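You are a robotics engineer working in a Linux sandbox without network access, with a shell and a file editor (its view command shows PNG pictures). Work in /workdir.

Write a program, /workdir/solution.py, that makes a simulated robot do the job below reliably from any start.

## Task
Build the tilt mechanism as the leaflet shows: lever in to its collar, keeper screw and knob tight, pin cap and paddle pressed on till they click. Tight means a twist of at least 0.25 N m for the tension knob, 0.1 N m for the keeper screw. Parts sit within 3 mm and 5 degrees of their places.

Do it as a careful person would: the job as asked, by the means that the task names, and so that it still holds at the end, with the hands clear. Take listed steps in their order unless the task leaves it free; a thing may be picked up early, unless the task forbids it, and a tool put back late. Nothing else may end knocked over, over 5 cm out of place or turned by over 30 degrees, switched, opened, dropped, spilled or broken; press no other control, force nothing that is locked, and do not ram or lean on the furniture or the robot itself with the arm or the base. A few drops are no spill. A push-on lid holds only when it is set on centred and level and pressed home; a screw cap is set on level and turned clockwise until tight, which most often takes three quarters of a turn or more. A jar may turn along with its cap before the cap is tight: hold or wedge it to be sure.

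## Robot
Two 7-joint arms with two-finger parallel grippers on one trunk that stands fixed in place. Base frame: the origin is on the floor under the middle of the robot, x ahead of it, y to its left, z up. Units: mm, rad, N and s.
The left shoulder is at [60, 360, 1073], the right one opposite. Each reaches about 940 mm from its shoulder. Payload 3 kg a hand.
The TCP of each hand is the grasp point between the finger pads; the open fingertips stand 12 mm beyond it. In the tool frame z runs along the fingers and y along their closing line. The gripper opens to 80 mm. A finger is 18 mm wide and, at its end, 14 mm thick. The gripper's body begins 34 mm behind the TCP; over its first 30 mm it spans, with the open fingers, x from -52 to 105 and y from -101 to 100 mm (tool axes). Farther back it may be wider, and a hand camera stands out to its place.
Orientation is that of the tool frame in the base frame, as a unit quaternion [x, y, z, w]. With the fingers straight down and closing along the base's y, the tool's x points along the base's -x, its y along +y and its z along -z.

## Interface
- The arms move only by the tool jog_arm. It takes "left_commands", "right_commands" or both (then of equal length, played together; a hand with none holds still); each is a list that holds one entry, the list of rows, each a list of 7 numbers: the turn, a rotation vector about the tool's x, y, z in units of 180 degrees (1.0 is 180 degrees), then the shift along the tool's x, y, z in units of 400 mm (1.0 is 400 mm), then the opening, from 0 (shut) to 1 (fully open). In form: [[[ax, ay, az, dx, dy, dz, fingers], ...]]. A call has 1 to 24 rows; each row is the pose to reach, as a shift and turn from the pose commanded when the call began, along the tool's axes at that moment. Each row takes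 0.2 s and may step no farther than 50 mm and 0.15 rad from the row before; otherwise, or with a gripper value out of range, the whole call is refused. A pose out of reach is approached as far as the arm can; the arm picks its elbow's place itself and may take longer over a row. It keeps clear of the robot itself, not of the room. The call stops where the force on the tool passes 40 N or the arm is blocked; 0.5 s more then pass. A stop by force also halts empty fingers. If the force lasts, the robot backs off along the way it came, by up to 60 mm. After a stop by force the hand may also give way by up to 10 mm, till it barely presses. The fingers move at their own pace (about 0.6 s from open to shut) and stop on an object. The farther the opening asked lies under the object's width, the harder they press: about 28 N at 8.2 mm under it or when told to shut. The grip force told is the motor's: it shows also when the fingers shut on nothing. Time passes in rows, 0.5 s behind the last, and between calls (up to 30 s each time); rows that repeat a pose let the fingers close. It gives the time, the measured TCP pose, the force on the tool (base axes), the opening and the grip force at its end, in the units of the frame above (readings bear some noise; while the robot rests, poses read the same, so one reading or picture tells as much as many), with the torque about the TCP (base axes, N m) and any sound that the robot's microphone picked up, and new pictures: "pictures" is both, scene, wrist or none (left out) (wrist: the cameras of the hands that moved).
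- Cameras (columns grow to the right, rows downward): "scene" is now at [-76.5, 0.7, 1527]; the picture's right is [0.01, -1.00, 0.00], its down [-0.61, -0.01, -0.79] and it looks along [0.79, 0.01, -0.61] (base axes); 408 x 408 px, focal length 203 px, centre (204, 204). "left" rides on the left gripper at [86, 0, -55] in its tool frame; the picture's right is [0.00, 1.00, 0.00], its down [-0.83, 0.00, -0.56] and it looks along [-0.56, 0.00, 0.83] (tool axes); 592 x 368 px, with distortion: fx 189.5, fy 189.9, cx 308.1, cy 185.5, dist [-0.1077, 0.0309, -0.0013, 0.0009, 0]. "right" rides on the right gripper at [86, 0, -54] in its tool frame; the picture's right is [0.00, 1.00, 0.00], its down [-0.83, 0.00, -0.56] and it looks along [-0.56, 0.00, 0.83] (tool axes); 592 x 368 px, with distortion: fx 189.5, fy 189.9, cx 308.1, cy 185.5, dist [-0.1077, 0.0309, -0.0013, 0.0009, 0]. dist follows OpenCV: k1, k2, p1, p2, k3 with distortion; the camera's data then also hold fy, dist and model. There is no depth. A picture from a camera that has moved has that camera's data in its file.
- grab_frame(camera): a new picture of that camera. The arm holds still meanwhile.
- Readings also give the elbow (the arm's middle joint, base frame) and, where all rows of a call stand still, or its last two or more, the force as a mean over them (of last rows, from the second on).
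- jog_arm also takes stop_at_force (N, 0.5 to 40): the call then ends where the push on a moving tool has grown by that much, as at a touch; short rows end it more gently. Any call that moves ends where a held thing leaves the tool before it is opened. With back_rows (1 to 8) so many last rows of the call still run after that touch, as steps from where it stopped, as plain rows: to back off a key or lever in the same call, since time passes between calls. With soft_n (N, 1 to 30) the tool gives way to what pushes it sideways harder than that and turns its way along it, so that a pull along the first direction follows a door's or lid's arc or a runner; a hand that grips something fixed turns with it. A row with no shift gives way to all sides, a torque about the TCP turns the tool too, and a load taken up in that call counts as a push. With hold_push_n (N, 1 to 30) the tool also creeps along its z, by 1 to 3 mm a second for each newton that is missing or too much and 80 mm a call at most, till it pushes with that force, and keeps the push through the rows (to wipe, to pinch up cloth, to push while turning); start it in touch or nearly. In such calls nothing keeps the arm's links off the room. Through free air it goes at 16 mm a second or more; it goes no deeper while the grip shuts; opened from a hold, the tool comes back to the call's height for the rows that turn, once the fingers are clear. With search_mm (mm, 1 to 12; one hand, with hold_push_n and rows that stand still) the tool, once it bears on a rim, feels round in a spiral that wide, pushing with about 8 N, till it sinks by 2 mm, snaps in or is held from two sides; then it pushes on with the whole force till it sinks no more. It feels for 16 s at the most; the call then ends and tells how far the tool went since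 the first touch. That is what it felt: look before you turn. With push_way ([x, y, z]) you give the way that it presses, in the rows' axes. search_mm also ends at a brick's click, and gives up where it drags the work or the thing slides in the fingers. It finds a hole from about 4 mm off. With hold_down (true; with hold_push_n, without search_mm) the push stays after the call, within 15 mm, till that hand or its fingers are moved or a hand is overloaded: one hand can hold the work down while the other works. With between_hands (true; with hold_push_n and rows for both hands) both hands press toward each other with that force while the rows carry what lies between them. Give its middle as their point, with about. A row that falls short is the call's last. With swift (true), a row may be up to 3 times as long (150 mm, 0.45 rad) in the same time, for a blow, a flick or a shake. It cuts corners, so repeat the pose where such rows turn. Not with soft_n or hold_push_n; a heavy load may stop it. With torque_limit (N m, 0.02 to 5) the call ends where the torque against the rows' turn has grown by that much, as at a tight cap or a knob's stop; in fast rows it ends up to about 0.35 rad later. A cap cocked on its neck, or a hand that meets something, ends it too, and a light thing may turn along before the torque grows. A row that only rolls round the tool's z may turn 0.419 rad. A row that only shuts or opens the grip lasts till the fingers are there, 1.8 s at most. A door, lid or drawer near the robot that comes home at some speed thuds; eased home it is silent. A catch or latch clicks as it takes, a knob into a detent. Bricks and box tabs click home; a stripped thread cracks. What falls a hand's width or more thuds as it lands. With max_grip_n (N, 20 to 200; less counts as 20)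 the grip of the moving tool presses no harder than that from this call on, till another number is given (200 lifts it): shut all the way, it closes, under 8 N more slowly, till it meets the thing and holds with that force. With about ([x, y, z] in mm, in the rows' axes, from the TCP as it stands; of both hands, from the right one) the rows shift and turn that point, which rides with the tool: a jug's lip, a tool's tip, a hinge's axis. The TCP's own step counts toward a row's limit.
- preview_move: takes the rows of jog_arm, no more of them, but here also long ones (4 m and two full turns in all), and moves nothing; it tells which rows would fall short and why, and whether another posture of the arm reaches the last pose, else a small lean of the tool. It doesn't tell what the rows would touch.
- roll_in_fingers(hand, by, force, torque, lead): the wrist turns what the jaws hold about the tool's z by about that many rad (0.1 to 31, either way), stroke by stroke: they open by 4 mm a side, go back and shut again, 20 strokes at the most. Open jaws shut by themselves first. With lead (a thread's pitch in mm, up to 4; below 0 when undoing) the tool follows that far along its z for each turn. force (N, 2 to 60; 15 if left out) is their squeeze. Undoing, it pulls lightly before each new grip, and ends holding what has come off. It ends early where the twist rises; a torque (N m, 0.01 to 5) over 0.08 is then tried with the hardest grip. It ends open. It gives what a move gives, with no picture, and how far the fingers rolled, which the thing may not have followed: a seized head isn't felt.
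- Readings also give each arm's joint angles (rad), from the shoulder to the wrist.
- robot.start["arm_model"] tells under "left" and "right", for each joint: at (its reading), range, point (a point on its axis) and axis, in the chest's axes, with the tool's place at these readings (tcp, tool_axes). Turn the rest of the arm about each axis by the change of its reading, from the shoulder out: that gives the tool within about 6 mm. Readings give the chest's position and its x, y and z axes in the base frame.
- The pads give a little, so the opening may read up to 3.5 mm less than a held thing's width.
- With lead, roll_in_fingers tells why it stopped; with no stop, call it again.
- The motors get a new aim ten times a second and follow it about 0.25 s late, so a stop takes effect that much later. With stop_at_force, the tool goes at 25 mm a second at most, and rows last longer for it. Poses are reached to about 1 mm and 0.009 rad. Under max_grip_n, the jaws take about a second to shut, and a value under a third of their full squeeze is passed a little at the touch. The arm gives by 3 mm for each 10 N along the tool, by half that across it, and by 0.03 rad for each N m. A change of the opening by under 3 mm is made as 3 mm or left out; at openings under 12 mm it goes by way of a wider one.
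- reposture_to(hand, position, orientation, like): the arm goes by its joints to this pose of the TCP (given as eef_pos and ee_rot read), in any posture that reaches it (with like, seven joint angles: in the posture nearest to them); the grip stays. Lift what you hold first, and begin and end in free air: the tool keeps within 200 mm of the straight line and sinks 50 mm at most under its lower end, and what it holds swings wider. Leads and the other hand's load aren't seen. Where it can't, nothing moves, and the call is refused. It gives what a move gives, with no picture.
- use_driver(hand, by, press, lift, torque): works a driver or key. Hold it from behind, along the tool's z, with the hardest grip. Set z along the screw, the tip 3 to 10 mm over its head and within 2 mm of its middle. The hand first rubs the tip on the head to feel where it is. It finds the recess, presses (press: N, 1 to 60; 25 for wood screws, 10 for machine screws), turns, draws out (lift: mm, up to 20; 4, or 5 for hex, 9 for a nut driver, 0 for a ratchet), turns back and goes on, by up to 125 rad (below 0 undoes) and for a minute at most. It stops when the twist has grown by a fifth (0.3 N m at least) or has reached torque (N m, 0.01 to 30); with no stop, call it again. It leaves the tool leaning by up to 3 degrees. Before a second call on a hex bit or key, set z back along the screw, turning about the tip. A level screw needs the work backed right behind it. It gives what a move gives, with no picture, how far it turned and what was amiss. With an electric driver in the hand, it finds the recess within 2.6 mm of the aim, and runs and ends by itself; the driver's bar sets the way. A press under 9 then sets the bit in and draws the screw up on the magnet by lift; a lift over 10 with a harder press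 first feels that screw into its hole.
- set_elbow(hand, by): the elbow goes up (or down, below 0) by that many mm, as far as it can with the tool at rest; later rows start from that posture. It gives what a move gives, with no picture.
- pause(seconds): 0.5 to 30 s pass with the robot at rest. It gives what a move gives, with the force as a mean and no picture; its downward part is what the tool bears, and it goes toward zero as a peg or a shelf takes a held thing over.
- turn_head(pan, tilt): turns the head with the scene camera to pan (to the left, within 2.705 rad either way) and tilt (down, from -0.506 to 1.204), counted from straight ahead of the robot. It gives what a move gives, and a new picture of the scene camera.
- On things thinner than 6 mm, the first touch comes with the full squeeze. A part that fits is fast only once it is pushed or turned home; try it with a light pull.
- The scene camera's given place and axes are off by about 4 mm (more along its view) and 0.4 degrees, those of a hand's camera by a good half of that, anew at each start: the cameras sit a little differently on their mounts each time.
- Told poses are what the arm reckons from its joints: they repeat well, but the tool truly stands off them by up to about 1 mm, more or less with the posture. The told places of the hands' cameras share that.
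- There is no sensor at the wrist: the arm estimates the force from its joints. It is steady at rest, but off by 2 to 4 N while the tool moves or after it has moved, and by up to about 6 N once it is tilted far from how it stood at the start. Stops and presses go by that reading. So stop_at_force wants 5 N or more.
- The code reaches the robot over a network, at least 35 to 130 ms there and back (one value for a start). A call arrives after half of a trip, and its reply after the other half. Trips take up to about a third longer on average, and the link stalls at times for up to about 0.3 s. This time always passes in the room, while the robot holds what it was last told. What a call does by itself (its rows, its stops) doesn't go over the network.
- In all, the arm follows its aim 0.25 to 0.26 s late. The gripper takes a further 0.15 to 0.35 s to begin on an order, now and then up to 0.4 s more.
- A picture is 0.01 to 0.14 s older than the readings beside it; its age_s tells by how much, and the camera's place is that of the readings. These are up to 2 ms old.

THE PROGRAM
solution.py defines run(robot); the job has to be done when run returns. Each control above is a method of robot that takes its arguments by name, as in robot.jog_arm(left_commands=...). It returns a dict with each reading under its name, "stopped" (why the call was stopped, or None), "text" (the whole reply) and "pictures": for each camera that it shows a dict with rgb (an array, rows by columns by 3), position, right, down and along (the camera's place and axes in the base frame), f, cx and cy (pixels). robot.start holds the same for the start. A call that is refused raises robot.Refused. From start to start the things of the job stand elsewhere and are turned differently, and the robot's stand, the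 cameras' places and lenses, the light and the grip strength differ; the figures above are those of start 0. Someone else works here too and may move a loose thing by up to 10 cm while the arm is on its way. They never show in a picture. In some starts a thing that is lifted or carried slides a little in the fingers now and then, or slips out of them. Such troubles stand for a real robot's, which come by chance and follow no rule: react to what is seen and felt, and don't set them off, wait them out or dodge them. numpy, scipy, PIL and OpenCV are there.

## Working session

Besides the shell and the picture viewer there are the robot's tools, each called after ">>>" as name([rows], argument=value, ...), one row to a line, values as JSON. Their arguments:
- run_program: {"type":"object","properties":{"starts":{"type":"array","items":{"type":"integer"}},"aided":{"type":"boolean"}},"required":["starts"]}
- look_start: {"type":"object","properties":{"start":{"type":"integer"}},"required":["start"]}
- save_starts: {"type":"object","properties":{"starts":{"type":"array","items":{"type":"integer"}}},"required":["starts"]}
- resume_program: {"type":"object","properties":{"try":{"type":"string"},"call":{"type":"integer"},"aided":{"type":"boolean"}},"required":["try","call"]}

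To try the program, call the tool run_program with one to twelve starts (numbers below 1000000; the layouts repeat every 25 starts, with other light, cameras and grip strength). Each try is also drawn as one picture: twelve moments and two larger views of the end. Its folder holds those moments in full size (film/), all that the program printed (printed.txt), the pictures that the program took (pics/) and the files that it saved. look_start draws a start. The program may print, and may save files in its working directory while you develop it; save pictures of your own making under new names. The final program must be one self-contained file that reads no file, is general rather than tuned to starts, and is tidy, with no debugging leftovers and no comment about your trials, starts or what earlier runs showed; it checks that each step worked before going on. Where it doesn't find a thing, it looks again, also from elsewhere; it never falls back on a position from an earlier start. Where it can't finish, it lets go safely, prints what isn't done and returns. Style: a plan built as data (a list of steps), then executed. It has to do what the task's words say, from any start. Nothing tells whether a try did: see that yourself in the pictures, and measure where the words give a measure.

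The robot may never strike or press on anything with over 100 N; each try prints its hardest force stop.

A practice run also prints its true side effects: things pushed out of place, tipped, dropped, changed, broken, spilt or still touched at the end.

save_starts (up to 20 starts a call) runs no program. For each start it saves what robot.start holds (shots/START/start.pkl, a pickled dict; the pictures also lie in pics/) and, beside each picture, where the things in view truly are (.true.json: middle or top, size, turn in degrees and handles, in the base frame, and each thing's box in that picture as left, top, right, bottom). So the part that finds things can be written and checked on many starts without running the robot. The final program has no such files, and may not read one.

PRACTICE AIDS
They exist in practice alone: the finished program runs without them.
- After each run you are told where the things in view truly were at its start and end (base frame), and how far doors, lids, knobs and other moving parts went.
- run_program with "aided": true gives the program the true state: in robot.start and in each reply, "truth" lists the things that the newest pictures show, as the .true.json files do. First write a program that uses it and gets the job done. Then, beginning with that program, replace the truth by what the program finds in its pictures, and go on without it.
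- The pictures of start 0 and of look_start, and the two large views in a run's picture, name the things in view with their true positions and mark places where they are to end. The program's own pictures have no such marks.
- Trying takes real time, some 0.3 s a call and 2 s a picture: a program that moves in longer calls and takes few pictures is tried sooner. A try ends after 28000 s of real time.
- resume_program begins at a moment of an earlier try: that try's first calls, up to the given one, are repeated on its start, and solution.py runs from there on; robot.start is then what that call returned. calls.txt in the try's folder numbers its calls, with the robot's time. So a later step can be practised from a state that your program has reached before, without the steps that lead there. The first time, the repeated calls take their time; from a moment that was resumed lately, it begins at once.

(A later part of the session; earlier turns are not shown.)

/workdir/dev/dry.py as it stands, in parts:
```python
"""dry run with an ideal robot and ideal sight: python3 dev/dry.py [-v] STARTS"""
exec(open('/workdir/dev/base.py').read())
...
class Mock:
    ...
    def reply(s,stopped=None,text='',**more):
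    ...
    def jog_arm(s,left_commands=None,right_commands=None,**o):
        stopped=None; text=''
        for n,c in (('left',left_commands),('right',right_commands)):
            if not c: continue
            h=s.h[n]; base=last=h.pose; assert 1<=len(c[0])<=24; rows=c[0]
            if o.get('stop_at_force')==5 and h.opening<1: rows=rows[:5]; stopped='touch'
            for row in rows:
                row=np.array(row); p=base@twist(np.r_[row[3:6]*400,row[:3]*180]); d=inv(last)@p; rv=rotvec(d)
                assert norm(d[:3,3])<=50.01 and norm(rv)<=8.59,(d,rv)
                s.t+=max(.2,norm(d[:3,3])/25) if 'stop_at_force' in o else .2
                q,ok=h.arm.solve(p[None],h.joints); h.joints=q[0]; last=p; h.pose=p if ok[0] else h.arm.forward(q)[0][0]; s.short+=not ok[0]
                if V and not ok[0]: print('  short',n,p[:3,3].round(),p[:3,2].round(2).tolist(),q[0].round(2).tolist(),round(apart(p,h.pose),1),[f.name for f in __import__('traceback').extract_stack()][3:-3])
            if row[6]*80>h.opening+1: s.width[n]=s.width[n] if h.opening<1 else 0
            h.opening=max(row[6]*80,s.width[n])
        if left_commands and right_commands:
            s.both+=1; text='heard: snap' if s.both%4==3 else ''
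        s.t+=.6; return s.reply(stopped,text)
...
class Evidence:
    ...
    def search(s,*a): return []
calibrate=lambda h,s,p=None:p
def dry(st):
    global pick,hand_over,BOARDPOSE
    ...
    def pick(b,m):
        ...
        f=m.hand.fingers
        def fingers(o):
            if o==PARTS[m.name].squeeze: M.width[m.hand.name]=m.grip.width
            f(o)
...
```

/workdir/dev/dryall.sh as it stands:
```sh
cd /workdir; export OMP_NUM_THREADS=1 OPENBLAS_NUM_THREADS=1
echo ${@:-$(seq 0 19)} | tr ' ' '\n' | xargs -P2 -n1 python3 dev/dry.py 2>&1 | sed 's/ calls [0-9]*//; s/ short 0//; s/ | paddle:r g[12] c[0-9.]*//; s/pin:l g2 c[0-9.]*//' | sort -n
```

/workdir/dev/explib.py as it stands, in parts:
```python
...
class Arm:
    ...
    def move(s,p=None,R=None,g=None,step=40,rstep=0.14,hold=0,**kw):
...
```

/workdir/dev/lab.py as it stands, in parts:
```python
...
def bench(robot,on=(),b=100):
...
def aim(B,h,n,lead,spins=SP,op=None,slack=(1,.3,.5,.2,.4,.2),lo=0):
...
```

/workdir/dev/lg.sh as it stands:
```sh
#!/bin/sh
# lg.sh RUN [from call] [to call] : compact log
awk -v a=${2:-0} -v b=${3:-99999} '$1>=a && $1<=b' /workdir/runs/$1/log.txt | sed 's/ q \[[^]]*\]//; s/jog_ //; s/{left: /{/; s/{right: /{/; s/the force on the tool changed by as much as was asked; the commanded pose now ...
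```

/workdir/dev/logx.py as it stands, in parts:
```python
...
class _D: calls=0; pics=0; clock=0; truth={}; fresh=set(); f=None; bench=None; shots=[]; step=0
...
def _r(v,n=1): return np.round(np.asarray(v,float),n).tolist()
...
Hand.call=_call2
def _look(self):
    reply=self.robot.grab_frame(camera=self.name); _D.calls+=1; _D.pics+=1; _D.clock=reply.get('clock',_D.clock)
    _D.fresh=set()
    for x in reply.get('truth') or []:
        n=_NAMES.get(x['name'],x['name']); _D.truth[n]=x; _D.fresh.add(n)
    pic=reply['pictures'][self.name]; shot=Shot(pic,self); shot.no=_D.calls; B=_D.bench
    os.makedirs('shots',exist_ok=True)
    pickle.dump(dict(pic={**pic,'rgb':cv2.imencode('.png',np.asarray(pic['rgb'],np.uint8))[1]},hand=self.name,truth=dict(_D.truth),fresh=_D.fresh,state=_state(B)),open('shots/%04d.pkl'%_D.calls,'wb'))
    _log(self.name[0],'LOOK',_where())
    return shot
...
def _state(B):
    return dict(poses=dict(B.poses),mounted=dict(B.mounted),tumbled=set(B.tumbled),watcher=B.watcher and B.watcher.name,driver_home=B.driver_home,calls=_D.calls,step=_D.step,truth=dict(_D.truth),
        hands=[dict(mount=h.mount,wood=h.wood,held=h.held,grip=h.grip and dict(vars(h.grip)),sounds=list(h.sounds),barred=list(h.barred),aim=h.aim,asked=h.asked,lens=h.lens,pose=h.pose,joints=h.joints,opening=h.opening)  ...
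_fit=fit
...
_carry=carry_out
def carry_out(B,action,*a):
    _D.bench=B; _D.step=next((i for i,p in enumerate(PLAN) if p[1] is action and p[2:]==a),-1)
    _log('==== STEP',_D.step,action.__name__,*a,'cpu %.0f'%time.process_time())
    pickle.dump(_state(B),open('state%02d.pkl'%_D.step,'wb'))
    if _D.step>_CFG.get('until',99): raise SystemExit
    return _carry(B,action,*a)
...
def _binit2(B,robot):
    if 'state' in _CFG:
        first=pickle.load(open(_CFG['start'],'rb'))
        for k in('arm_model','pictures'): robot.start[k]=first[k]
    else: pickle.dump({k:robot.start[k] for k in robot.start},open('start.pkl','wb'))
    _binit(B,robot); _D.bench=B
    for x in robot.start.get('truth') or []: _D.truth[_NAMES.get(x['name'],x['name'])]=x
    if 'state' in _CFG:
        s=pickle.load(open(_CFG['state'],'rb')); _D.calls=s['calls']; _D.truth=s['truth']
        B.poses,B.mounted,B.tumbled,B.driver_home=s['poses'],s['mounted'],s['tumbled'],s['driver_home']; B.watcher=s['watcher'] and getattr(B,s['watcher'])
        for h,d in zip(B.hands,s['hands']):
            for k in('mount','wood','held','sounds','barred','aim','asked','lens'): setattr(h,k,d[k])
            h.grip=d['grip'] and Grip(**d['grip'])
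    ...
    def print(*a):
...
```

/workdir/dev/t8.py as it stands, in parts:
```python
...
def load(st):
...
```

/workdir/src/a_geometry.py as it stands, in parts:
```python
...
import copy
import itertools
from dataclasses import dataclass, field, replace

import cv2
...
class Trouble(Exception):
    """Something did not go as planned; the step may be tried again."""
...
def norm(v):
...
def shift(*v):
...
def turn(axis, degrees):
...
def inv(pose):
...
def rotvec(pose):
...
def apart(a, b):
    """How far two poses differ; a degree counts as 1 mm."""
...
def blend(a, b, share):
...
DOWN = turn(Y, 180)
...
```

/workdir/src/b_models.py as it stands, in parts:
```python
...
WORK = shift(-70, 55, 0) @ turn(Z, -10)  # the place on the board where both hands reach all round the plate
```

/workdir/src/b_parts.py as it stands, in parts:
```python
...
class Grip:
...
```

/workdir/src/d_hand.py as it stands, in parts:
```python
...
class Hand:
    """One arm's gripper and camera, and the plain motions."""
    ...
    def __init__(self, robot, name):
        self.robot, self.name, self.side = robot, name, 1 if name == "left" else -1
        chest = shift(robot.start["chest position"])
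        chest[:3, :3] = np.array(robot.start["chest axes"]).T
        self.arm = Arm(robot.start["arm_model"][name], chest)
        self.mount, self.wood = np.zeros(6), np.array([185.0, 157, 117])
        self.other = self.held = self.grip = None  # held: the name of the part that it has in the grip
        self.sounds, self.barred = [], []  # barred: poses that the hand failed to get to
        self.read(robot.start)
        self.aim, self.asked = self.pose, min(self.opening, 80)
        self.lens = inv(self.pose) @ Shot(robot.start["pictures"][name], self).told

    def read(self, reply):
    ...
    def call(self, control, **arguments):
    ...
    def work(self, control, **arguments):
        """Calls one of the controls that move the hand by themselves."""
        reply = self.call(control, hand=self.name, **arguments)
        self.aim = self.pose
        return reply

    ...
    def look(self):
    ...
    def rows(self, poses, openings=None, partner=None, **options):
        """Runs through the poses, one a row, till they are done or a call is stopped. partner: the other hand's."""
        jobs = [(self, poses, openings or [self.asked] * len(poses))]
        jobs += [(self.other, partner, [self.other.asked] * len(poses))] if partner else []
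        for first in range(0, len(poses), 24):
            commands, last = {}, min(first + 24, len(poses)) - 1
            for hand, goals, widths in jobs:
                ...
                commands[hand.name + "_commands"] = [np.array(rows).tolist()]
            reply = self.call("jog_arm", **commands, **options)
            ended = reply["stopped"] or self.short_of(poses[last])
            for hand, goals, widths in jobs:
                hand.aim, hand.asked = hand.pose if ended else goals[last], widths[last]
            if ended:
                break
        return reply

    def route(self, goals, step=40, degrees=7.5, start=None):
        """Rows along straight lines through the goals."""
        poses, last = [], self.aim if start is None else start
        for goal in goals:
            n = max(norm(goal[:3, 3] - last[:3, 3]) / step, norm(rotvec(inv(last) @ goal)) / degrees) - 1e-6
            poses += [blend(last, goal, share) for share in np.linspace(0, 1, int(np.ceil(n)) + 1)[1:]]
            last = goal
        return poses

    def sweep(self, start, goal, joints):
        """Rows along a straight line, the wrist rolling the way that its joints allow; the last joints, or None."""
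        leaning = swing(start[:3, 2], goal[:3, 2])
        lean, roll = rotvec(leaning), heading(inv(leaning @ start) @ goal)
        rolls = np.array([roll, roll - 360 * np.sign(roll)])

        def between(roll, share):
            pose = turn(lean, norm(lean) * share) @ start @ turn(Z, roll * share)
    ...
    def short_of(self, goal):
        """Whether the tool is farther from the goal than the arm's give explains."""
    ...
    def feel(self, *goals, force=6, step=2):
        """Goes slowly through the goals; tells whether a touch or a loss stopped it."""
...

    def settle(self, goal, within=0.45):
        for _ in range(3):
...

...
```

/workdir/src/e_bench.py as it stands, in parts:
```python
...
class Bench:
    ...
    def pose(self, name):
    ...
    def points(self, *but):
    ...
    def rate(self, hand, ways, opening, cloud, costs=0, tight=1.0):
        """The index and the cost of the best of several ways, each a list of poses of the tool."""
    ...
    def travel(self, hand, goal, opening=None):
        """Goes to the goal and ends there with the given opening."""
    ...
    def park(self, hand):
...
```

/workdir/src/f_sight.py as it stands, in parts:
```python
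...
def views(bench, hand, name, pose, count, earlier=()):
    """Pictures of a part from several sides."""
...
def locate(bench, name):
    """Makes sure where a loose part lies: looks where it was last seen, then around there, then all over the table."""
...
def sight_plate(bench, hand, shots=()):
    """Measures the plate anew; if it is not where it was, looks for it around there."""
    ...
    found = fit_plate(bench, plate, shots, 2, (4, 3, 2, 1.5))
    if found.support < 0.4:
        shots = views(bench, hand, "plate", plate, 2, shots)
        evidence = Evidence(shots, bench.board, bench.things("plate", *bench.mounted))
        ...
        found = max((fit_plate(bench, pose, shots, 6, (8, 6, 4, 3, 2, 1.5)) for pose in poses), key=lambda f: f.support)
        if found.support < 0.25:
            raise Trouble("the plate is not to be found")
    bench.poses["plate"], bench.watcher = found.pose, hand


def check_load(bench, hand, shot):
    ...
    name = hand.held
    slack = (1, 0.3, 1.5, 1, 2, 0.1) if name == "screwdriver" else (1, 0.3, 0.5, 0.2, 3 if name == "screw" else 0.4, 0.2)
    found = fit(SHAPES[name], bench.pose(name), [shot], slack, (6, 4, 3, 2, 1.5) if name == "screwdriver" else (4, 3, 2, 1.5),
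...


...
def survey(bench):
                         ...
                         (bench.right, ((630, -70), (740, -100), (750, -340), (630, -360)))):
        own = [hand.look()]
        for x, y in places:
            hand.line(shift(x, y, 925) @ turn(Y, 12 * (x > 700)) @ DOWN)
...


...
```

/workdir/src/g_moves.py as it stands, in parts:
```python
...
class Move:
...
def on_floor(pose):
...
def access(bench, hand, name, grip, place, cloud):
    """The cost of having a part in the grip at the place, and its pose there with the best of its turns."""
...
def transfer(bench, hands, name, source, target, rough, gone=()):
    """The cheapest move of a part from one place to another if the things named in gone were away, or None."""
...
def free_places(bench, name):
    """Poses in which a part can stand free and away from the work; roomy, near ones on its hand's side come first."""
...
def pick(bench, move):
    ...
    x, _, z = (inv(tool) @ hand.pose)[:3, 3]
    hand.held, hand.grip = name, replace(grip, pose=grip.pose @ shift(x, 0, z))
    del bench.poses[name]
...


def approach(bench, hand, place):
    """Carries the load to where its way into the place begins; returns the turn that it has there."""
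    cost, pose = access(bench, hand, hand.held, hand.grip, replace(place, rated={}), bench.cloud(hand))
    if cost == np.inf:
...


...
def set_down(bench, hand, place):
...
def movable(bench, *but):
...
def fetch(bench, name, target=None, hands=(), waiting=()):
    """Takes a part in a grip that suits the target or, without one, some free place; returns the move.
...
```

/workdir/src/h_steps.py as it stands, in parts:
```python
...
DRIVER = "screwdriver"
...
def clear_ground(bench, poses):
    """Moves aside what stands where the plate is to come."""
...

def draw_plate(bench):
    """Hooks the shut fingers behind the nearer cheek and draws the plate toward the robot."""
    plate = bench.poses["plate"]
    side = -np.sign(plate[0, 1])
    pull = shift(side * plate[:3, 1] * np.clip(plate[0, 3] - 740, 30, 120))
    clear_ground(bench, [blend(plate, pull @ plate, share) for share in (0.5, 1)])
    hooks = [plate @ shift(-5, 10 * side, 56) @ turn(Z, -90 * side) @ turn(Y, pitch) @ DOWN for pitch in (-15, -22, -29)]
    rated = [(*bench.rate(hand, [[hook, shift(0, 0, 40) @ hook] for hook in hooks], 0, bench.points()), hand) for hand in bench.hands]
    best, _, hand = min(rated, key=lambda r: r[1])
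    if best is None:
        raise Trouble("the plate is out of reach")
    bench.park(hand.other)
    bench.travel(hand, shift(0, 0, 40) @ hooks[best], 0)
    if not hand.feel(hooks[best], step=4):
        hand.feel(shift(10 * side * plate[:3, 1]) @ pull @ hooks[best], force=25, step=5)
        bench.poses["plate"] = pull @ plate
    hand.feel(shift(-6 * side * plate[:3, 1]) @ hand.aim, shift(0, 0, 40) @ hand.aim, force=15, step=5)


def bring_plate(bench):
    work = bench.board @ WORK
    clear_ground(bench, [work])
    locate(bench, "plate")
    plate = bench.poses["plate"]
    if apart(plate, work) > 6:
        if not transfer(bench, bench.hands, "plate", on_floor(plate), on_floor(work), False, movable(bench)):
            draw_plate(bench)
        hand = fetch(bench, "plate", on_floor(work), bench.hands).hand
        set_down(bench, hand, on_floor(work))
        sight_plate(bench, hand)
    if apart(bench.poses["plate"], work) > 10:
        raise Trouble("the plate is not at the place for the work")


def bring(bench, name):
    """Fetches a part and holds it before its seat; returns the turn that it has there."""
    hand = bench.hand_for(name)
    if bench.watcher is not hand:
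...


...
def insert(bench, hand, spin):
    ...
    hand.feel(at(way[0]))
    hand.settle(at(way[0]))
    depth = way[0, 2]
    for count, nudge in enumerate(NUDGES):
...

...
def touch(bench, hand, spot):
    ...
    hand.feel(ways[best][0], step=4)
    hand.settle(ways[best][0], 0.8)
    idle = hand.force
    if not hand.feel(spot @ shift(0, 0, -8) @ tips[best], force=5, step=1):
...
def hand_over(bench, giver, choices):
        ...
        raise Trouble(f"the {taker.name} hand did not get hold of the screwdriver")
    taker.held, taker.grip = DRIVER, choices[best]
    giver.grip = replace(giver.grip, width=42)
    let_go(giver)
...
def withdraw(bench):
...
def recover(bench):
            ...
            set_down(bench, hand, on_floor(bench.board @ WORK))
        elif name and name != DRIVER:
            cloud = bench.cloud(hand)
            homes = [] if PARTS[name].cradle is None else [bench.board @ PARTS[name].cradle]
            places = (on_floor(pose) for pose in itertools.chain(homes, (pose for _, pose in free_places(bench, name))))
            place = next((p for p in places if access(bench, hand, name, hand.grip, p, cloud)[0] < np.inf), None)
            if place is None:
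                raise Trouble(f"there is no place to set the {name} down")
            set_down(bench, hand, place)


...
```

```bash
cd /workdir && export OMP_NUM_THREADS=1 && python3 - <<'E'
def sub(p,a,b,n=1):
    s=open(p).read(); assert s.count(a)>=1,(p,a); open(p,'w').write(s.replace(a,b) if n==0 else s.replace(a,b,n))
def between(p,a,b,new):
    s=open(p).read(); i=s.index(a); j=s.index(b,i); open(p,'w').write(s[:i]+new+s[j:])
H='src/d_hand.py'
sub('src/a_geometry.py','import itertools\n','import itertools\nimport re\n')
sub(H,'''        self.aim, self.asked = self.pose, min(self.opening, 80)
''','''        self.aim, self.asked = self.pose, min(self.opening, 80)  # what the robot was last told
        self.doubt = np.zeros(2)  # the variance of the aim's place and turn, in units of that of one reading
''')
sub(H,'''        reply = self.call(control, hand=self.name, **arguments)
        self.aim = self.pose
''','''        reply = self.call(control, hand=self.name, **arguments)
        self.aim, self.doubt = self.pose, np.ones(2)
''')
between(H,"            reply = self.call(\"jog_arm\"","    def route(",'''            reply = self.call("jog_arm", **commands, **options)
            row = re.search(r"row (\\d+)", reply["stopped"] or "")
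            for hand, goals, widths in jobs:
                hand.asked = widths[last]
                hand.track([hand.aim, *goals[first:last + 1]][:int(row[1]) + 1 if row else None], reply["stopped"])
            if reply["stopped"] or self.short_of(poses[last]):
                break
        return reply

    def track(self, poses, stopped):
        """Rows count from the commanded pose, which is not told: reckons it from the rows run and the readings."""
        a, b = poses[-2:]
        way, moved = b[:3, 3] - a[:3, 3], apart(poses[0], b)
        self.aim = blend(a, b, np.clip((self.pose - a)[:3, 3] @ way / (way @ way + 0.01), -3, 1)) if stopped else b
        self.doubt += (bool(stopped) + self.doubt[1] * (moved / 100) ** 2 + 0.02, 0.002)
        if self.short_of(self.aim) or norm(rotvec(inv(self.aim) @ self.pose)) > 1.5 + 3 * norm(self.moment):
            self.aim, self.doubt = self.pose, np.ones(2)
        elif moved > 2 and norm(self.force) < 4.5:
            gain = self.doubt / (self.doubt + 1)
            place = blend(self.aim, self.pose, gain[0])[:3, 3]
            self.aim, self.doubt = blend(self.aim, self.pose, gain[1]), self.doubt * (1 - gain)
            self.aim[:3, 3] = place

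''')
between(H,"    def settle(","    def fingers(","")
sub(H,'''        self.other = self.held = self.grip = None  # held: the name of the part that it has in the grip
''','''        self.other = None
        self.held = self.move = self.grip = None  # the part in the fingers, the move planned for it, and the grip as measured
''')
S='src/h_steps.py'
sub(S,"    hand.settle(at(way[0]))\n","")
sub(S,"    hand.settle(ways[best][0], 0.8)\n","")
between(S,"def draw_plate(","def bring(",'''def draw_plate(bench):
    """Hooks the shut fingers behind the nearer cheek and draws the plate toward the robot."""
    plate = bench.poses["plate"]
    toward = -np.sign(plate[0, 1]) * plate[:3, 1]
    pull = toward * np.clip(plate[0, 3] - 790, 30, 90)
    clear_ground(bench, [shift(share * pull) @ plate for share in (0.5, 1)])
    hooks = [shift(10 * toward) @ plate @ shift(-5, 0, 52) @ turn(Z, 90 * np.sign(plate[0, 1])) @ turn(Y, pitch) @ DOWN
             for pitch in (-15, -22, -29)]
    rated = [(*bench.rate(hand, [[hook, shift(0, 0, 40) @ hook] for hook in hooks], 0, bench.points()), hand) for hand in bench.hands]
    best, _, hand = min(rated, key=lambda r: r[1])
    if best is None:
        raise Trouble("the plate is out of reach")
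    bench.park(hand.other)
    bench.travel(hand, shift(0, 0, 40) @ hooks[best], 0)
    if not hand.feel(hooks[best], step=4):
        hand.feel(shift(pull + 10 * toward + 14 * Z) @ hooks[best], force=30, step=5)
    hand.feel(shift(-6 * toward) @ hand.aim, shift(0, 0, 40) @ hand.aim, force=15, step=5)


def bring_plate(bench):
    work = bench.board @ WORK
    clear_ground(bench, [work])
    if "plate" not in bench.poses:
        locate(bench, "plate")
    if apart(bench.poses["plate"], work) > 6:
        if not transfer(bench, bench.hands, "plate", on_floor(bench.poses["plate"]), on_floor(work), False, movable(bench)):
            draw_plate(bench)
            withdraw(bench)
            survey(bench)  # the board may have slid along
        hand = fetch(bench, "plate", on_floor(work), bench.hands).hand
        set_down(bench, hand, on_floor(work))
    sight_plate(bench, bench.left)
    if apart(bench.poses["plate"], work) > 10:
        raise Trouble("the plate is not at the place for the work")


''')
sub(S,'''    taker.held, taker.grip = DRIVER, choices[best]
''','''    taker.held, taker.move, taker.grip = DRIVER, replace(giver.move, grip=choices[best]), choices[best]
''')
between(S,"        elif name and name != DRIVER:","def carry_out(",'''        elif name and name != DRIVER:
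            cloud, poses = bench.cloud(hand), itertools.chain([hand.move.source], (pose for _, pose in free_places(bench, name)))
            place = next((p for p in map(on_floor, poses) if access(bench, hand, name, hand.move.grip, p, cloud)[0] < np.inf), None)
            if place is None:
                raise Trouble(f"there is no place to set the {name} down")
            set_down(bench, hand, place)


''')
G='src/g_moves.py'
sub(G,"hand.held, hand.grip = name, replace(grip, pose=grip.pose @ shift(x, 0, z))","hand.held, hand.move, hand.grip = name, replace(move, source=found.pose), replace(grip, pose=grip.pose @ shift(x, 0, z))")
sub(G,"access(bench, hand, hand.held, hand.grip, replace(place, rated={}), bench.cloud(hand))","access(bench, hand, hand.held, hand.move.grip, replace(place, rated={}), bench.cloud(hand))")
F='src/f_sight.py'
sub(F,'(1, 0.3, 1.5, 1, 2, 0.1) if name == "screwdriver" else (1, 0.3, 0.5,','(1, 0.3, 1.5, 1, 2, 0.1) if name == "screwdriver" else (1, 0.1, 0.5,')
sub(F,"    if found.support < 0.4:\n        shots = views(bench, hand, \"plate\", plate, 2, shots)","    if found.support < 0.3:\n        shots = views(bench, hand, \"plate\", plate, 2, shots)")
sub(F,"        if found.support < 0.25:\n            raise Trouble(\"the plate","        if found.support < 0.22:\n            raise Trouble(\"the plate")
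sub(F,"        own = [hand.look()]\n","        hand.fingers(80)\n        own = [hand.look()]\n")
L='dev/logx.py'
sub(L,"def _look(self):",'''_track=Hand.track
def _track2(self,poses,stopped):
    _track(self,poses,stopped)
    if apart(poses[0],poses[-1])>.01:
        with open('track.txt','a') as f: f.write(json.dumps([_D.calls,self.name,bool(stopped),self.held,_r((poses[-1]-poses[-2])[:3,3],2),_r((self.pose-poses[-1])[:3,3],2),_r(rotvec(self.pose@inv(poses[-1])),2),_r(self.force),_r(self.doubt,2),round(apart(poses[0],poses[-1]),1)])+'\\n')
Hand.track=_track2
def _look(self):''')
sub(L,"aim=h.aim,asked=h.asked,","aim=h.aim,asked=h.asked,doubt=h.doubt.copy(),move=h.move and (dict(vars(h.move.grip)),h.move.source),")
sub(L,"'aim','asked','lens'): setattr(h,k,d[k])","'aim','asked','lens','doubt'): setattr(h,k,d[k])\n            h.move=d['move'] and Move(0,h,h.held,Grip(**d['move'][0]),d['move'][1],None)")
sub('dev/dry.py',"calibrate=lambda h,s,p=None:p","""calibrate=lambda h,s,p=None:p
def survey(b): b.poses['plate']=shift(790-b.poses['plate'][0,3],0,0)@b.poses['plate']""")
sub('dev/dry.py',"stopped='touch'","stopped='row %d touch'%len(rows)")
E
sh dev/dryall.sh 11 6; rm tmp/cfg.json; sh dev/build.sh dev/logx.py
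```

```text
6 sim 1188 pics 103 cpu 30 
11 sim 1211 pics 103 cpu 36 short 3 plate:l g2 c0.6
```

>>> run_program(starts=[19,1,6,11,2,3], aided=true)

```text
start 19: the program ran to its end; ended at 1218 s after 563 calls; force stops 0; side effects: none; picture: runs/028_start19/film.png
truly, at the start (base frame, mm): mechanism plate middle [790.0, 140.0, 790.0], turned -90.0 degrees; rubber stop middle [664.0, 470.0, 756.0], turned -90.0 degrees; rocker housing middle [695.0, 300.0, 787.0], turned -90.0 degrees; pivot pin middle [626.0, 421.0, 763.0], turned -180.0 degrees; tension spring middle [841.0, 361.0, 769.0], turned -8.0 degrees; spring sleeve middle [701.0, 560.0, 765.0], turned 137.0 degrees; spring washer middle [755.0, 425.0, 758.0], turned -90.0 degrees; height lever middle [621.0, -90.0, 763.0], turned -180.0 degrees; lever keeper middle [779.0, -214.0, 769.0], turned 77.0 degrees; short gas lift middle [682.0, -140.0, 777.0], turned 0.0 degrees; pin cap middle [795.0, -282.0, 757.0], turned 83.0 degrees; tension knob middle [784.0, 514.0, 770.0], turned -113.0 degrees; height paddle middle [763.0, -149.0, 757.0], turned 94.0 degrees; cross screwdriver middle [835.0, -150.0, 764.0], turned -90.0 degrees
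truly, at the end (base frame, mm): mechanism plate middle [595.0, 74.0, 790.0], turned -132.0 degrees; rocker housing middle [606.0, 64.0, 808.0], turned -132.0 degrees; tension spring middle [644.0, 30.0, 794.0], turned -66.0 degrees; spring sleeve middle [644.0, 31.0, 792.0], turned -73.0 degrees; spring washer middle [644.0, 30.0, 816.0], turned -162.0 degrees; height lever middle [586.0, -149.0, 763.0], turned -179.0 degrees; lever keeper middle [746.0, -251.0, 769.0], turned 78.0 degrees; short gas lift middle [647.0, -178.0, 777.0], turned 0.0 degrees; pin cap middle [572.0, 38.0, 791.0], turned 138.0 degrees; tension knob middle [643.0, 30.0, 841.0], turned 161.0 degrees; height paddle middle [729.0, -187.0, 757.0], turned 83.0 degrees
10   trouble: the knob is not in its seat
10   trouble: the knob is not to be found
10   trouble: there is no way to take the knob
10   trouble: there is no way to take the knob
10   trouble: the knob is not to be found
18 Not done: screw the tension knob on tight; push the lever in to its collar; set the keeper over the lever; set the keeper screw in its hole; tighten the keeper screw; put the screwdriver back; press the paddle on; stand the gas lift in the socket; take the hands away

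start 1: the program ran to its end; ended at 1241 s after 485 calls; force stops 0; side effects: none; picture: runs/028_start1/film.png
truly, at the start (base frame, mm): mechanism plate middle [787.0, 156.0, 790.0], turned -91.0 degrees; rubber stop middle [672.0, 409.0, 756.0], turned 87.0 degrees; rocker housing middle [745.0, 308.0, 787.0], turned -94.0 degrees; pivot pin middle [628.0, 440.0, 763.0], turned 179.0 degrees; tension spring middle [833.0, 404.0, 769.0], turned -6.0 degrees; spring sleeve middle [731.0, 504.0, 767.0], turned -91.0 degrees; spring washer middle [757.0, 442.0, 758.0], turned -91.0 degrees; height lever middle [614.0, -71.0, 763.0], turned 179.0 degrees; lever keeper middle [735.0, -237.0, 769.0], turned -179.0 degrees; short gas lift middle [674.0, -122.0, 777.0], turned -1.0 degrees; pin cap middle [697.0, -251.0, 757.0], turned -127.0 degrees; tension knob middle [573.0, 552.0, 765.0], turned -74.0 degrees; keeper screw middle [664.0, -312.0, 753.0], turned 12.0 degrees; height paddle middle [755.0, -132.0, 757.0], turned 93.0 degrees; cross screwdriver middle [827.0, -135.0, 764.0], turned -91.0 degrees; mechanism parts board middle [756.0, 117.0, 757.0], turned -91.0 degrees
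truly, at the end (base frame, mm): mechanism plate middle [688.0, 173.0, 790.0], turned -101.0 degrees; rocker housing middle [702.0, 170.0, 808.0], turned -101.0 degrees; tension spring middle [752.0, 160.0, 794.0], turned -179.0 degrees; spring sleeve middle [753.0, 161.0, 792.0], turned 3.0 degrees; spring washer middle [752.0, 160.0, 816.0], turned -116.0 degrees; height lever middle [630.0, 114.0, 799.0], turned 166.0 degrees; lever keeper middle [622.0, 140.0, 808.0], turned -100.0 degrees; short gas lift middle [673.0, -122.0, 777.0], turned -1.0 degrees; pin cap middle [686.0, 130.0, 791.0], turned 169.0 degrees; tension knob middle [752.0, 160.0, 840.0], turned -135.0 degrees; keeper screw middle [605.0, 143.0, 810.0], turned 169.0 degrees; height paddle middle [755.0, -132.0, 757.0], turned 100.0 degrees
14   trouble: the keeper screw is not down and tight (the bit has found no recess)
14   trouble: the keeper screw is not down and tight (the bit has slid off the head)
14   trouble: the keeper screw is not down and tight (the bit has slid off the head)
14   trouble: the keeper screw is not down and tight (the bit has slid off the head)
14   trouble: the keeper screw is not down and tight (the bit has slid off the head)
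18 Not done: tighten the keeper screw; put the screwdriver back; press the paddle on; stand the gas lift in the socket; take the hands away

start 6: the program ran to its end; ended at 1889 s after 924 calls; force stops 0; side effects: none; picture: runs/028_start6/film.png
truly, at the start (base frame, mm): mechanism plate middle [790.0, 90.0, 790.0], turned -90.0 degrees; rubber stop middle [666.0, 316.0, 756.0], turned -2.0 degrees; rocker housing middle [695.0, 250.0, 787.0], turned -90.0 degrees; pivot pin middle [626.0, 371.0, 763.0], turned -180.0 degrees; tension spring middle [805.0, 368.0, 769.0], turned -98.0 degrees; spring sleeve middle [839.0, 483.0, 767.0], turned 41.0 degrees; spring washer middle [755.0, 375.0, 758.0], turned -90.0 degrees; height lever middle [621.0, -140.0, 763.0], turned -180.0 degrees; lever keeper middle [793.0, -112.0, 769.0], turned 176.0 degrees; short gas lift middle [682.0, -190.0, 777.0], turned 0.0 degrees; pin cap middle [780.0, -302.0, 757.0], turned 22.0 degrees; tension knob middle [662.0, 516.0, 765.0], turned 74.0 degrees; keeper screw middle [577.0, -279.0, 744.0], turned 148.0 degrees; height paddle middle [763.0, -199.0, 757.0], turned 94.0 degrees; cross screwdriver middle [835.0, -200.0, 764.0], turned -90.0 degrees; mechanism parts board middle [760.0, 50.0, 757.0], turned -90.0 degrees
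truly, at the end (base frame, mm): mechanism plate middle [689.0, 105.0, 790.0], turned -100.0 degrees; rocker housing middle [704.0, 102.0, 808.0], turned -101.0 degrees; tension spring middle [754.0, 92.0, 794.0], turned -137.0 degrees; spring sleeve middle [755.0, 92.0, 792.0], turned 135.0 degrees; spring washer middle [753.0, 93.0, 816.0], turned -116.0 degrees; height lever middle [632.0, 46.0, 799.0], turned 166.0 degrees; lever keeper middle [624.0, 71.0, 808.0], turned -100.0 degrees; short gas lift middle [681.0, -190.0, 777.0], turned 0.0 degrees; pin cap middle [688.0, 62.0, 791.0], turned 169.0 degrees; tension knob middle [753.0, 93.0, 840.0], turned -105.0 degrees; keeper screw middle [577.0, -279.0, 744.0], turned 148.0 degrees; height paddle middle [763.0, -199.0, 757.0], turned 101.0 degrees
1   trouble: the left hand did not get through: stopped in row 4 (left hand): the force on the tool changed by as much as was asked; the commanded pose now lies on the row's line, as far along as the tool got
10   trouble: the left hand did not get hold of the knob
10   trouble: the left hand did not get hold of the knob
10   trouble: the knob is not to be found
13   trouble: the right hand did not get through: out of reach
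13   trouble: the screw is not to be found
13   trouble: the screw is not to be found
13   trouble: the screw is not to be found
13   trouble: the screw is not to be found
18 Not done: set the keeper screw in its hole; tighten the keeper screw; put the screwdriver back; press the paddle on; stand the gas lift in the socket; take the hands away

start 11: the program ran to its end; ended at 836 s after 449 calls; force stops 0; side effects: none; picture: runs/028_start11/film.png
truly, at the start (base frame, mm): mechanism plate middle [855.0, 19.0, 790.0], turned 176.0 degrees; rubber stop middle [703.0, 32.0, 756.0], turned 122.0 degrees; rocker housing middle [656.0, 186.0, 787.0], turned -102.0 degrees; pivot pin middle [626.0, 321.0, 763.0], turned -180.0 degrees; tension spring middle [818.0, 260.0, 769.0], turned 159.0 degrees; spring sleeve middle [714.0, 437.0, 767.0], turned 169.0 degrees; spring washer middle [755.0, 325.0, 758.0], turned -90.0 degrees; height lever middle [621.0, -190.0, 763.0], turned -180.0 degrees; lever keeper middle [770.0, -401.0, 769.0], turned 139.0 degrees; short gas lift middle [682.0, -240.0, 777.0], turned 1.0 degrees; pin cap middle [793.0, -318.0, 757.0], turned 147.0 degrees; tension knob middle [851.0, 419.0, 770.0], turned -132.0 degrees; keeper screw middle [704.0, -443.0, 753.0], turned 60.0 degrees; height paddle middle [763.0, -249.0, 757.0], turned 98.0 degrees; cross screwdriver middle [835.0, -250.0, 764.0], turned -90.0 degrees; mechanism parts board middle [760.0, 0.0, 757.0], turned -90.0 degrees
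truly, at the end (base frame, mm): mechanism plate middle [690.0, 54.0, 790.0], turned -100.0 degrees; rocker housing middle [705.0, 51.0, 808.0], turned -100.0 degrees; tension spring middle [785.0, 262.0, 769.0], turned 160.0 degrees; spring sleeve middle [676.0, 435.0, 767.0], turned 171.0 degrees; spring washer middle [720.0, 325.0, 758.0], turned -88.0 degrees; height lever middle [601.0, -194.0, 763.0], turned -178.0 degrees; lever keeper middle [759.0, -400.0, 769.0], turned 141.0 degrees; short gas lift middle [666.0, -242.0, 777.0], turned -178.0 degrees; pin cap middle [688.0, 11.0, 791.0], turned -10.0 degrees; tension knob middle [813.0, 422.0, 770.0], turned -130.0 degrees; height paddle middle [747.0, -248.0, 757.0], turned 133.0 degrees
7   trouble: the spring is not to be found
7   trouble: the spring is not to be found
7   trouble: the spring is no longer where it was
7   trouble: the spring is no longer where it was
7   trouble: the spring is no longer where it was
18 Not done: set the spring over the stud; set the sleeve over the spring; lay the washer on the spring; screw the tension knob on tight; push the lever in to its collar; set the keeper over the lever; set the keeper screw in its hole; tighten the keeper screw; put the screwdriver back; press the paddle on; stand the gas lift in the socket; take the hands away

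start 2: the program ran to its end; ended at 1177 s after 528 calls; force stops 0; side effects: none; picture: runs/028_start2/film.png
truly, at the start (base frame, mm): mechanism plate middle [798.0, 141.0, 790.0], turned -89.0 degrees; rubber stop middle [837.0, 315.0, 756.0], turned -48.0 degrees; rocker housing middle [701.0, 299.0, 787.0], turned -89.0 degrees; pivot pin middle [630.0, 419.0, 763.0], turned -179.0 degrees; tension spring middle [845.0, 413.0, 769.0], turned -106.0 degrees; spring sleeve middle [703.0, 543.0, 767.0], turned -46.0 degrees; spring washer middle [759.0, 425.0, 758.0], turned -89.0 degrees; height lever middle [632.0, -92.0, 763.0], turned -179.0 degrees; lever keeper middle [740.0, 9.0, 769.0], turned -149.0 degrees; short gas lift middle [694.0, -141.0, 777.0], turned 1.0 degrees; pin cap middle [732.0, -282.0, 757.0], turned 96.0 degrees; tension knob middle [788.0, 497.0, 770.0], turned -55.0 degrees; keeper screw middle [614.0, -334.0, 753.0], turned 26.0 degrees; height paddle middle [775.0, -149.0, 757.0], turned 95.0 degrees; mechanism parts board middle [769.0, 100.0, 757.0], turned -89.0 degrees; cross screwdriver middle [847.0, -149.0, 764.0], turned -89.0 degrees
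truly, at the end (base frame, mm): mechanism plate middle [699.0, 153.0, 790.0], turned -99.0 degrees; rocker housing middle [713.0, 151.0, 808.0], turned -99.0 degrees; tension spring middle [764.0, 143.0, 794.0], turned -130.0 degrees; spring sleeve middle [764.0, 143.0, 792.0], turned 140.0 degrees; spring washer middle [763.0, 143.0, 816.0], turned -159.0 degrees; height lever middle [632.0, -92.0, 763.0], turned -179.0 degrees; lever keeper middle [740.0, 9.0, 769.0], turned -149.0 degrees; short gas lift middle [693.0, -141.0, 777.0], turned 1.0 degrees; pin cap middle [698.0, 110.0, 791.0], turned 171.0 degrees; tension knob middle [763.0, 143.0, 840.0], turned -141.0 degrees; keeper screw middle [614.0, -333.0, 753.0], turned 69.0 degrees; height paddle middle [775.0, -149.0, 757.0], turned 102.0 degrees
10   trouble: the knob is not in its seat
10   trouble: the knob is not to be found
10   trouble: the knob is not to be found
10   trouble: the knob is not to be found
10   trouble: the knob is not to be found
18 Not done: screw the tension knob on tight; push the lever in to its collar; set the keeper over the lever; set the keeper screw in its hole; tighten the keeper screw; put the screwdriver back; press the paddle on; stand the gas lift in the socket; take the hands away

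start 3: the program ran to its end; ended at 1036 s after 485 calls; force stops 0; side effects: none; picture: runs/028_start3/film.png
truly, at the start (base frame, mm): mechanism plate middle [778.0, 61.0, 790.0], turned 86.0 degrees; rubber stop middle [829.0, 363.0, 756.0], turned 136.0 degrees; rocker housing middle [701.0, 205.0, 787.0], turned -91.0 degrees; pivot pin middle [634.0, 327.0, 763.0], turned 179.0 degrees; tension spring middle [823.0, 274.0, 769.0], turned -175.0 degrees; spring sleeve middle [854.0, 440.0, 767.0], turned 24.0 degrees; spring washer middle [763.0, 328.0, 758.0], turned -91.0 degrees; height lever middle [619.0, -184.0, 763.0], turned 179.0 degrees; lever keeper middle [721.0, -398.0, 769.0], turned -110.0 degrees; short gas lift middle [679.0, -235.0, 777.0], turned -1.0 degrees; pin cap middle [750.0, -346.0, 757.0], turned -91.0 degrees; tension knob middle [617.0, 430.0, 770.0], turned -41.0 degrees; keeper screw middle [552.0, -212.0, 744.0], turned -31.0 degrees; height paddle middle [760.0, -246.0, 757.0], turned 92.0 degrees; cross screwdriver middle [832.0, -248.0, 764.0], turned -91.0 degrees; mechanism parts board middle [762.0, 3.0, 757.0], turned -91.0 degrees
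truly, at the end (base frame, mm): mechanism plate middle [694.0, 59.0, 790.0], turned -101.0 degrees; rocker housing middle [709.0, 56.0, 808.0], turned -101.0 degrees; tension spring middle [758.0, 46.0, 794.0], turned -162.0 degrees; spring sleeve middle [757.0, 46.0, 792.0], turned -91.0 degrees; spring washer middle [758.0, 46.0, 816.0], turned -117.0 degrees; height lever middle [619.0, -184.0, 763.0], turned 179.0 degrees; lever keeper middle [721.0, -398.0, 769.0], turned -110.0 degrees; short gas lift middle [678.0, -235.0, 777.0], turned -1.0 degrees; pin cap middle [691.0, 16.0, 791.0], turned 169.0 degrees; tension knob middle [757.0, 46.0, 840.0], turned 74.0 degrees; keeper screw middle [552.0, -212.0, 744.0], turned -31.0 degrees; height paddle middle [760.0, -246.0, 757.0], turned 100.0 degrees
7   trouble: the left hand did not get through: stopped in row 8 (left hand): the held thing left the tool; the commanded pose is now the measured one
10   trouble: the knob is not in its seat
10   trouble: the knob is not to be found
10   trouble: the knob is not to be found
10   trouble: there is no way to take the knob
10   trouble: there is no way to take the knob
18 Not done: screw the tension knob on tight; push the lever in to its collar; set the keeper over the lever; set the keeper screw in its hole; tighten the keeper screw; put the screwdriver back; press the paddle on; stand the gas lift in the socket; take the hands away
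```

```bash
cd /workdir; grep -h 'STEP' runs/028_start19/log.txt | awk '{printf "%s:%s@%s ",$5,$7,$1}'; echo; cat > dev/tr.py <<'E'
"""tr.py RUN names...: truth history (changes only)"""
import pickle,glob,sys,numpy as np
last={}
for f in sorted(glob.glob(f'/workdir/runs/{sys.argv[1]}/shots/*.pkl')):
    d=pickle.load(open(f,'rb')); out=[]
    for k in sys.argv[2:]:
        kk='mechanism parts board' if k=='board' else k
        if kk in d['fresh']:
            t=d['truth'][kk]; v=np.array([*t['centre'],t['yaw'] if k in('plate','board','keeper','housing','paddle') else 0,t.get('tilt',0)])
            if k not in last or np.abs(v-last[k]).max()>1.5: out.append(f"{k} {v.astype(int).tolist()}"); last[k]=v
    if out: print(int(f[-8:-4]),*out)
E
python3 dev/tr.py 028_start19 plate board; python3 dev/tr.py 028_start11 plate board spring
```

```text
0:cpu@0 1:cpu@20 2:cpu@39 3:stop@58 4:housing@82 5:pin@108 6:cap@133 7:spring@180 8:sleeve@207 9:washer@248 10:cpu@271 -1:cpu@562 18:cpu@562 
1 plate [790, 140, 790, -90, 0]
3 board [760, 100, 757, -90, 0]
33 plate [690, 155, 811, -100, 0]
39 plate [690, 155, 790, -100, 0]
409 plate [631, 113, 790, -133, 0]
412 plate [617, 92, 790, -132, 2] board [746, 80, 757, -90, 0]
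414 plate [618, 92, 790, -132, 0]
423 plate [595, 74, 790, -132, 0] board [724, 62, 757, -90, 0]
425 plate [594, 73, 790, -132, 2]
428 plate [595, 74, 790, -132, 0]
1 plate [855, 19, 790, 176, 0] board [760, 0, 757, -90, 0] spring [818, 260, 769, 0, 0]
65 plate [795, 24, 790, 178, 0] spring [785, 262, 769, 0, 0]
67 board [734, 0, 757, -88, 0]
98 plate [689, 55, 810, -100, 0]
105 plate [690, 54, 790, -100, 0]
```

```bash
cd /workdir && sh dev/lg.sh 028_start19 108 180 | grep -v 'travel>fingers\|LOOK\|view>travel' 
```

```text
 108 198.8 FIT fit_plate plate shots [108] sup 0.66 n 670 moved [-0.2,0.2,-0.9] turned [0,0,-0.1] err[-0.7,0.1,-0.8] dyaw -0.0 tilt 0
 108 198.8 FIT check_seat housing shots [108] sup 0.40 n 287 moved [-0.6,0.4,1.4] turned [0.1,0.4,0.2] err[-0.8,1.0,2.0] dyaw 0.2 tilt 0
 108 198.8 SEAT housing True true-in-plate [14.3,-0.5,59.0] want [14.7,0,59.6]
 108 198.8 PRINT push the pivot pin through
 108 198.8 ==== STEP 5 mount pin cpu 19
 113 205.5 EXAM pin sup 0.54 n 218 err[-0.6,-0.2,0.0] tilt 90
 113 205.5 CONFIRM pin True err[-0.6,-0.2,0.0] tilt 90 z [0,1.0,-0.0]
 113 205.5 PICK pin left grip 1 cost 3.1 to [687.2,109.8,792.0]
115 211.0 l {5,saf: 12} p [625.6,469.9,817.5] z [0,-0.51,-0.86] F [0.4,-1.0,-1.2] op 28.5 pick>travel>follow
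 116 211.0 FIT pick pin shots [116] sup 0.61 n 104 moved [-0.2,0.3,0.0] turned [0,0,-0.0] err[-0.9,0.1,0.0] tilt 90
117 213.4 l {9,saf: 6} p [625.1,469.5,775.6] z [0,-0.5,-0.86] F [-0.4,-0.5,-1.6] op 28.5 pick>pick>feel
118 214.8 l {4,saf: 6} p [625.6,469.7,768.1] z [0,-0.5,-0.86] F [-0.6,0.7,-0.6] op 28.5 pick>pick>feel
119 216.4 l {3} p [625.6,469.7,768.1] z [0,-0.5,-0.86] F [-0.4,0.7,-0.5] op 14.4 pick>pick>fingers
120 217.9 l {5} p [625.5,469.7,792.6] z [0,-0.5,-0.86] F [-0.9,0.7,-1.2] op 14.4 fetch>pick>pick
121 219.1 l {1,saf: 12} p [625.5,469.5,803.3] z [-0.01,-0.5,-0.87] F [-1.2,-1.0,-3.2] op 14.4 approach>travel>follow
122 221.0 l {7} p [705.1,317.7,814.2] z [0.12,-0.53,-0.84] F [-0.4,-0.3,-1.7] op 14.4 approach>travel>follow
123 223.4 l {2,saf: 12} p [717.7,291.8,796.3] z [0.13,-0.53,-0.84] F [-0.5,-0.4,-1.7] op 14.4 approach>travel>follow
 124 223.4 FIT check_load pin shots [124] sup 0.48 n 114 moved [-0.1,-0.5,0.7] turned [-0.2,0,0.1] err[-0.6,0.3,1.0] tilt 90
 124 223.4 FIT fit_plate plate shots [124] sup 0.50 n 375 moved [0.2,-0.3,0.1] turned [0,0,0.0] err[-0.6,-0.2,0.1] dyaw 0.0 tilt 0
125 224.3 l {1,saf: 6} p [717.5,291.7,796.3] z [0.13,-0.53,-0.84] F [-0.7,-0.4,-1.7] op 14.4 insert>insert>feel
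126 229.7 l {24,saf: 6} p [709.8,243.9,795.8] z [0.13,-0.53,-0.84] F [0.7,-1.4,-2.7] op 14.4 insert>insert>feel
127 234.8 l {23,saf: 6} p [702.8,203.5,796.3] z [0.13,-0.53,-0.84] F [1.3,2.3,-1.8] op 14.4 STOP:row 23: TOUCH insert>insert>feel
 127 234.8 INSERTED pin True in seat frame [-0.1,-0.1,0.4]
 128 236.4 l {3} p [702.8,203.5,796.4] z [0.13,-0.53,-0.84] F [-0.8,-0.2,-0.8] op 23.8 mount>let_go>fingers
 129 238.7 l {9,saf: 12} p [696.6,227.7,834.5] z [0.13,-0.53,-0.84] F [0.2,-0.7,-1.9] op 23.8 mount>let_go>feel
 133 246.8 FIT fit_plate plate shots [133] sup 0.68 n 589 moved [-0.1,0.4,-0.6] turned [0,0,0.0] err[-0.7,0.3,-0.6] dyaw 0.1 tilt 0
 133 246.8 FIT check_seat pin shots [133] sup 0.70 n 30 moved [0,-0.2,-0.1] turned [-0.1,0,0.1] err[-0.8,-0.2,-0.1] tilt 90
 133 246.8 SEAT pin True true-in-plate [5.9,1.0,43.0] want [5.8,0.8,43.0]
 133 246.8 PRINT press the pin cap on
 133 246.8 ==== STEP 6 press_on cap cpu 20
134 248.7 l {1,saf: 12} p [673.9,177.3,887.6] z [0,0,-1.0] F [-0.6,0.6,-1.7] op 79.6 park>travel>follow
135 251.6 l {12} p [469.6,419.9,1040.3] z [0,0,-1.0] F [-0.2,0.1,-0.4] op 79.6 park>travel>follow
 137 256.6 FIT fit_plate plate shots [137] sup 0.69 n 730 moved [0.6,0.5,-1.0] turned [0,0,0.2] err[-0.1,0.8,-1.0] dyaw 0.2 tilt 0
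 143 267.9 EXAM cap sup 0.54 n 133 err[0.6,-0.1,0.6] tilt 0
 143 267.9 CONFIRM cap True err[0.6,-0.1,0.4] tilt 0 z [0,0,1.0]
 143 267.9 PICK cap right grip 0 cost 2.2 to [690,122.0,792.0]
145 274.1 r {18} p [796.1,-281.8,816.4] z [0,0.47,-0.88] F [0.6,0.1,0.2] op 28.9 pick>travel>follow
 146 274.1 FIT pick cap shots [146] sup 0.63 n 67 moved [0.1,-0.3,-0.0] turned [0,0,0.0] err[0.8,-0.4,0.3] tilt 0
147 276.8 r {10,saf: 6} p [795.9,-282.4,773.6] z [0,0.47,-0.88] F [0.7,1.6,0.2] op 28.9 pick>pick>feel
148 278.2 r {4,saf: 6} p [795.1,-282.3,766.1] z [0,0.47,-0.88] F [-1.0,-1.3,-0.2] op 28.9 pick>pick>feel
149 279.7 r {3} p [795.2,-282.4,766.1] z [0,0.47,-0.88] F [-1.0,-1.3,-0.1] op 16.0 pick>pick>fingers
150 281.3 r {5} p [795.5,-282.6,790.9] z [0,0.47,-0.88] F [0.6,0.6,-0.8] op 16.0 fetch>pick>pick
151 287.1 r {24} p [723.8,-47.9,901.2] z [0.1,0.76,-0.65] F [0.7,-0.6,0.4] op 16.0 approach>travel>follow
152 289.8 r {11} p [683.7,83.4,883.6] z [0.15,0.87,-0.47] F [0.6,1.4,0.1] op 16.0 approach>travel>follow
153 294.0 r {5,saf: 12} p [683.8,83.6,792.7] z [0.15,0.87,-0.47] F [0.2,1.1,-0.3] op 16.0 approach>travel>follow
155 299.8 l {16} p [683.5,255.7,871.7] z [-0.14,-0.81,-0.57] F [-1.7,0.1,-1.7] op 0.0 touch>travel>follow
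156 304.4 l {6,saf: 12} p [709.7,235.4,789.4] z [-0.15,-0.87,-0.47] F [-2.2,0.1,-1.5] op 0.0 touch>travel>follow
 157 305.9 l {5,saf: 6} p [706.4,219.8,789.8] z [-0.15,-0.87,-0.47] F [-2.6,1.3,-1.9] op 0.0 press_on>touch>feel
 158 308.7 l {13,saf: 5} p [706.4,215.1,789.3] z [-0.15,-0.87,-0.47] F [-1.2,2.2,-2.0] op 0.0 STOP:row 11: TOUCH press_on>touch>feel
 159 308.7 FIT check_load cap shots [159] sup 0.53 n 35 moved [0,-0.2,-0.1] turned [0,0,0.0] err[-0.3,0.3,0.0] tilt 90
 159 308.7 FIT fit_plate plate shots [159] sup 0.54 n 565 moved [0.1,-0.4,0.1] turned [0,0,-0.2] err[0.1,0.3,0.1] dyaw 0.1 tilt 0
160 309.5 r {1,saf: 6} p [683.3,83.8,792.1] z [0.15,0.87,-0.47] F [0.5,1.5,-0.2] op 16.0 insert>insert>feel
161 312.5 r {13,saf: 6} p [687.5,102.0,791.6] z [0.15,0.87,-0.47] F [0.3,-1.2,-0.2] op 16.0 STOP:row 12: TOUCH insert>insert>feel
 161 312.5 INSERTED cap True in seat frame [0.5,0.8,2.8]
 162 313.9 r {3} p [686.4,102.2,791.9] z [0.15,0.87,-0.47] F [-0.1,0.7,-0.4] op 25.0 press_on>let_go>fingers
 163 316.2 r {9,saf: 12} p [679.5,64.0,813.7] z [0.15,0.87,-0.47] F [-0.5,-0.5,0.5] op 25.0 press_on>let_go>feel
165 319.4 r {1,saf: 12} p [680.2,68.7,789.2] z [0.15,0.87,-0.47] F [-0.8,1.5,0.1] op 0.0 touch>travel>follow
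 166 320.7 r {4,saf: 6} p [683.3,84.1,790.1] z [0.15,0.87,-0.47] F [1.0,1.4,0.1] op 0.0 press_on>touch>feel
 167 322.9 r {13,saf: 5} p [684.0,88.4,790.1] z [0.15,0.87,-0.47] F [0.2,0.1,0.6] op 0.0 STOP:row 8: TOUCH press_on>touch>feel
 168 323.9 l {2,right: 2} p [706.2,216.4,789.6] z [-0.15,-0.87,-0.47] F [-1.7,5.0,-1.5] op 0.0 press_on>squeeze
 169 324.8 l {2,right: 2} p [706.5,216.0,789.9] z [-0.14,-0.87,-0.47] F [0.5,11.0,-1.5] op 0.0 press_on>squeeze
 170 325.8 l {2,right: 2} p [706.6,215.2,790.3] z [-0.14,-0.87,-0.48] F [0.9,15.7,-2.8] op 0.0 ['heard: snap'] press_on>squeeze
 171 327.9 l {8,right: 8} p [705.9,215.2,788.5] z [-0.15,-0.87,-0.46] F [-1.8,1.6,-1.6] op 0.0 press_on>squeeze
 172 329.1 l {3,saf: 15} p [708.1,229.6,788.5] z [-0.15,-0.87,-0.46] F [-2.9,-1.7,-2.0] op 0.0 press_on>feel
173 330.9 l {2,saf: 12} p [708.5,230.1,819.3] z [-0.15,-0.87,-0.46] F [-1.7,-0.4,-2.2] op 0.0 park>travel>follow
174 335.5 l {20} p [470.9,420.5,1041.1] z [0,0,-1.0] F [1.5,0.2,-1.3] op 0.0 park>travel>follow
 180 345.2 FIT fit_plate plate shots [180] sup 0.61 n 653 moved [-0.2,0.2,-0.3] turned [0,0,0.1] err[-0.2,0.6,-0.2] dyaw 0.2 tilt 0
 180 345.2 FIT check_seat cap shots [180] sup 0.76 n 67 moved [-0.6,-2.1,0.3] turned [-0.1,0,-0.0] err[-0.1,-0.5,1.3] tilt 90
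 180 345.2 SEAT cap True true-in-plate [5.5,-42.7,42.0] want [5.8,-41.6,43.0]
 180 345.2 PRINT set the spring over the stud
 180 345.2 ==== STEP 7 mount spring cpu 23
```

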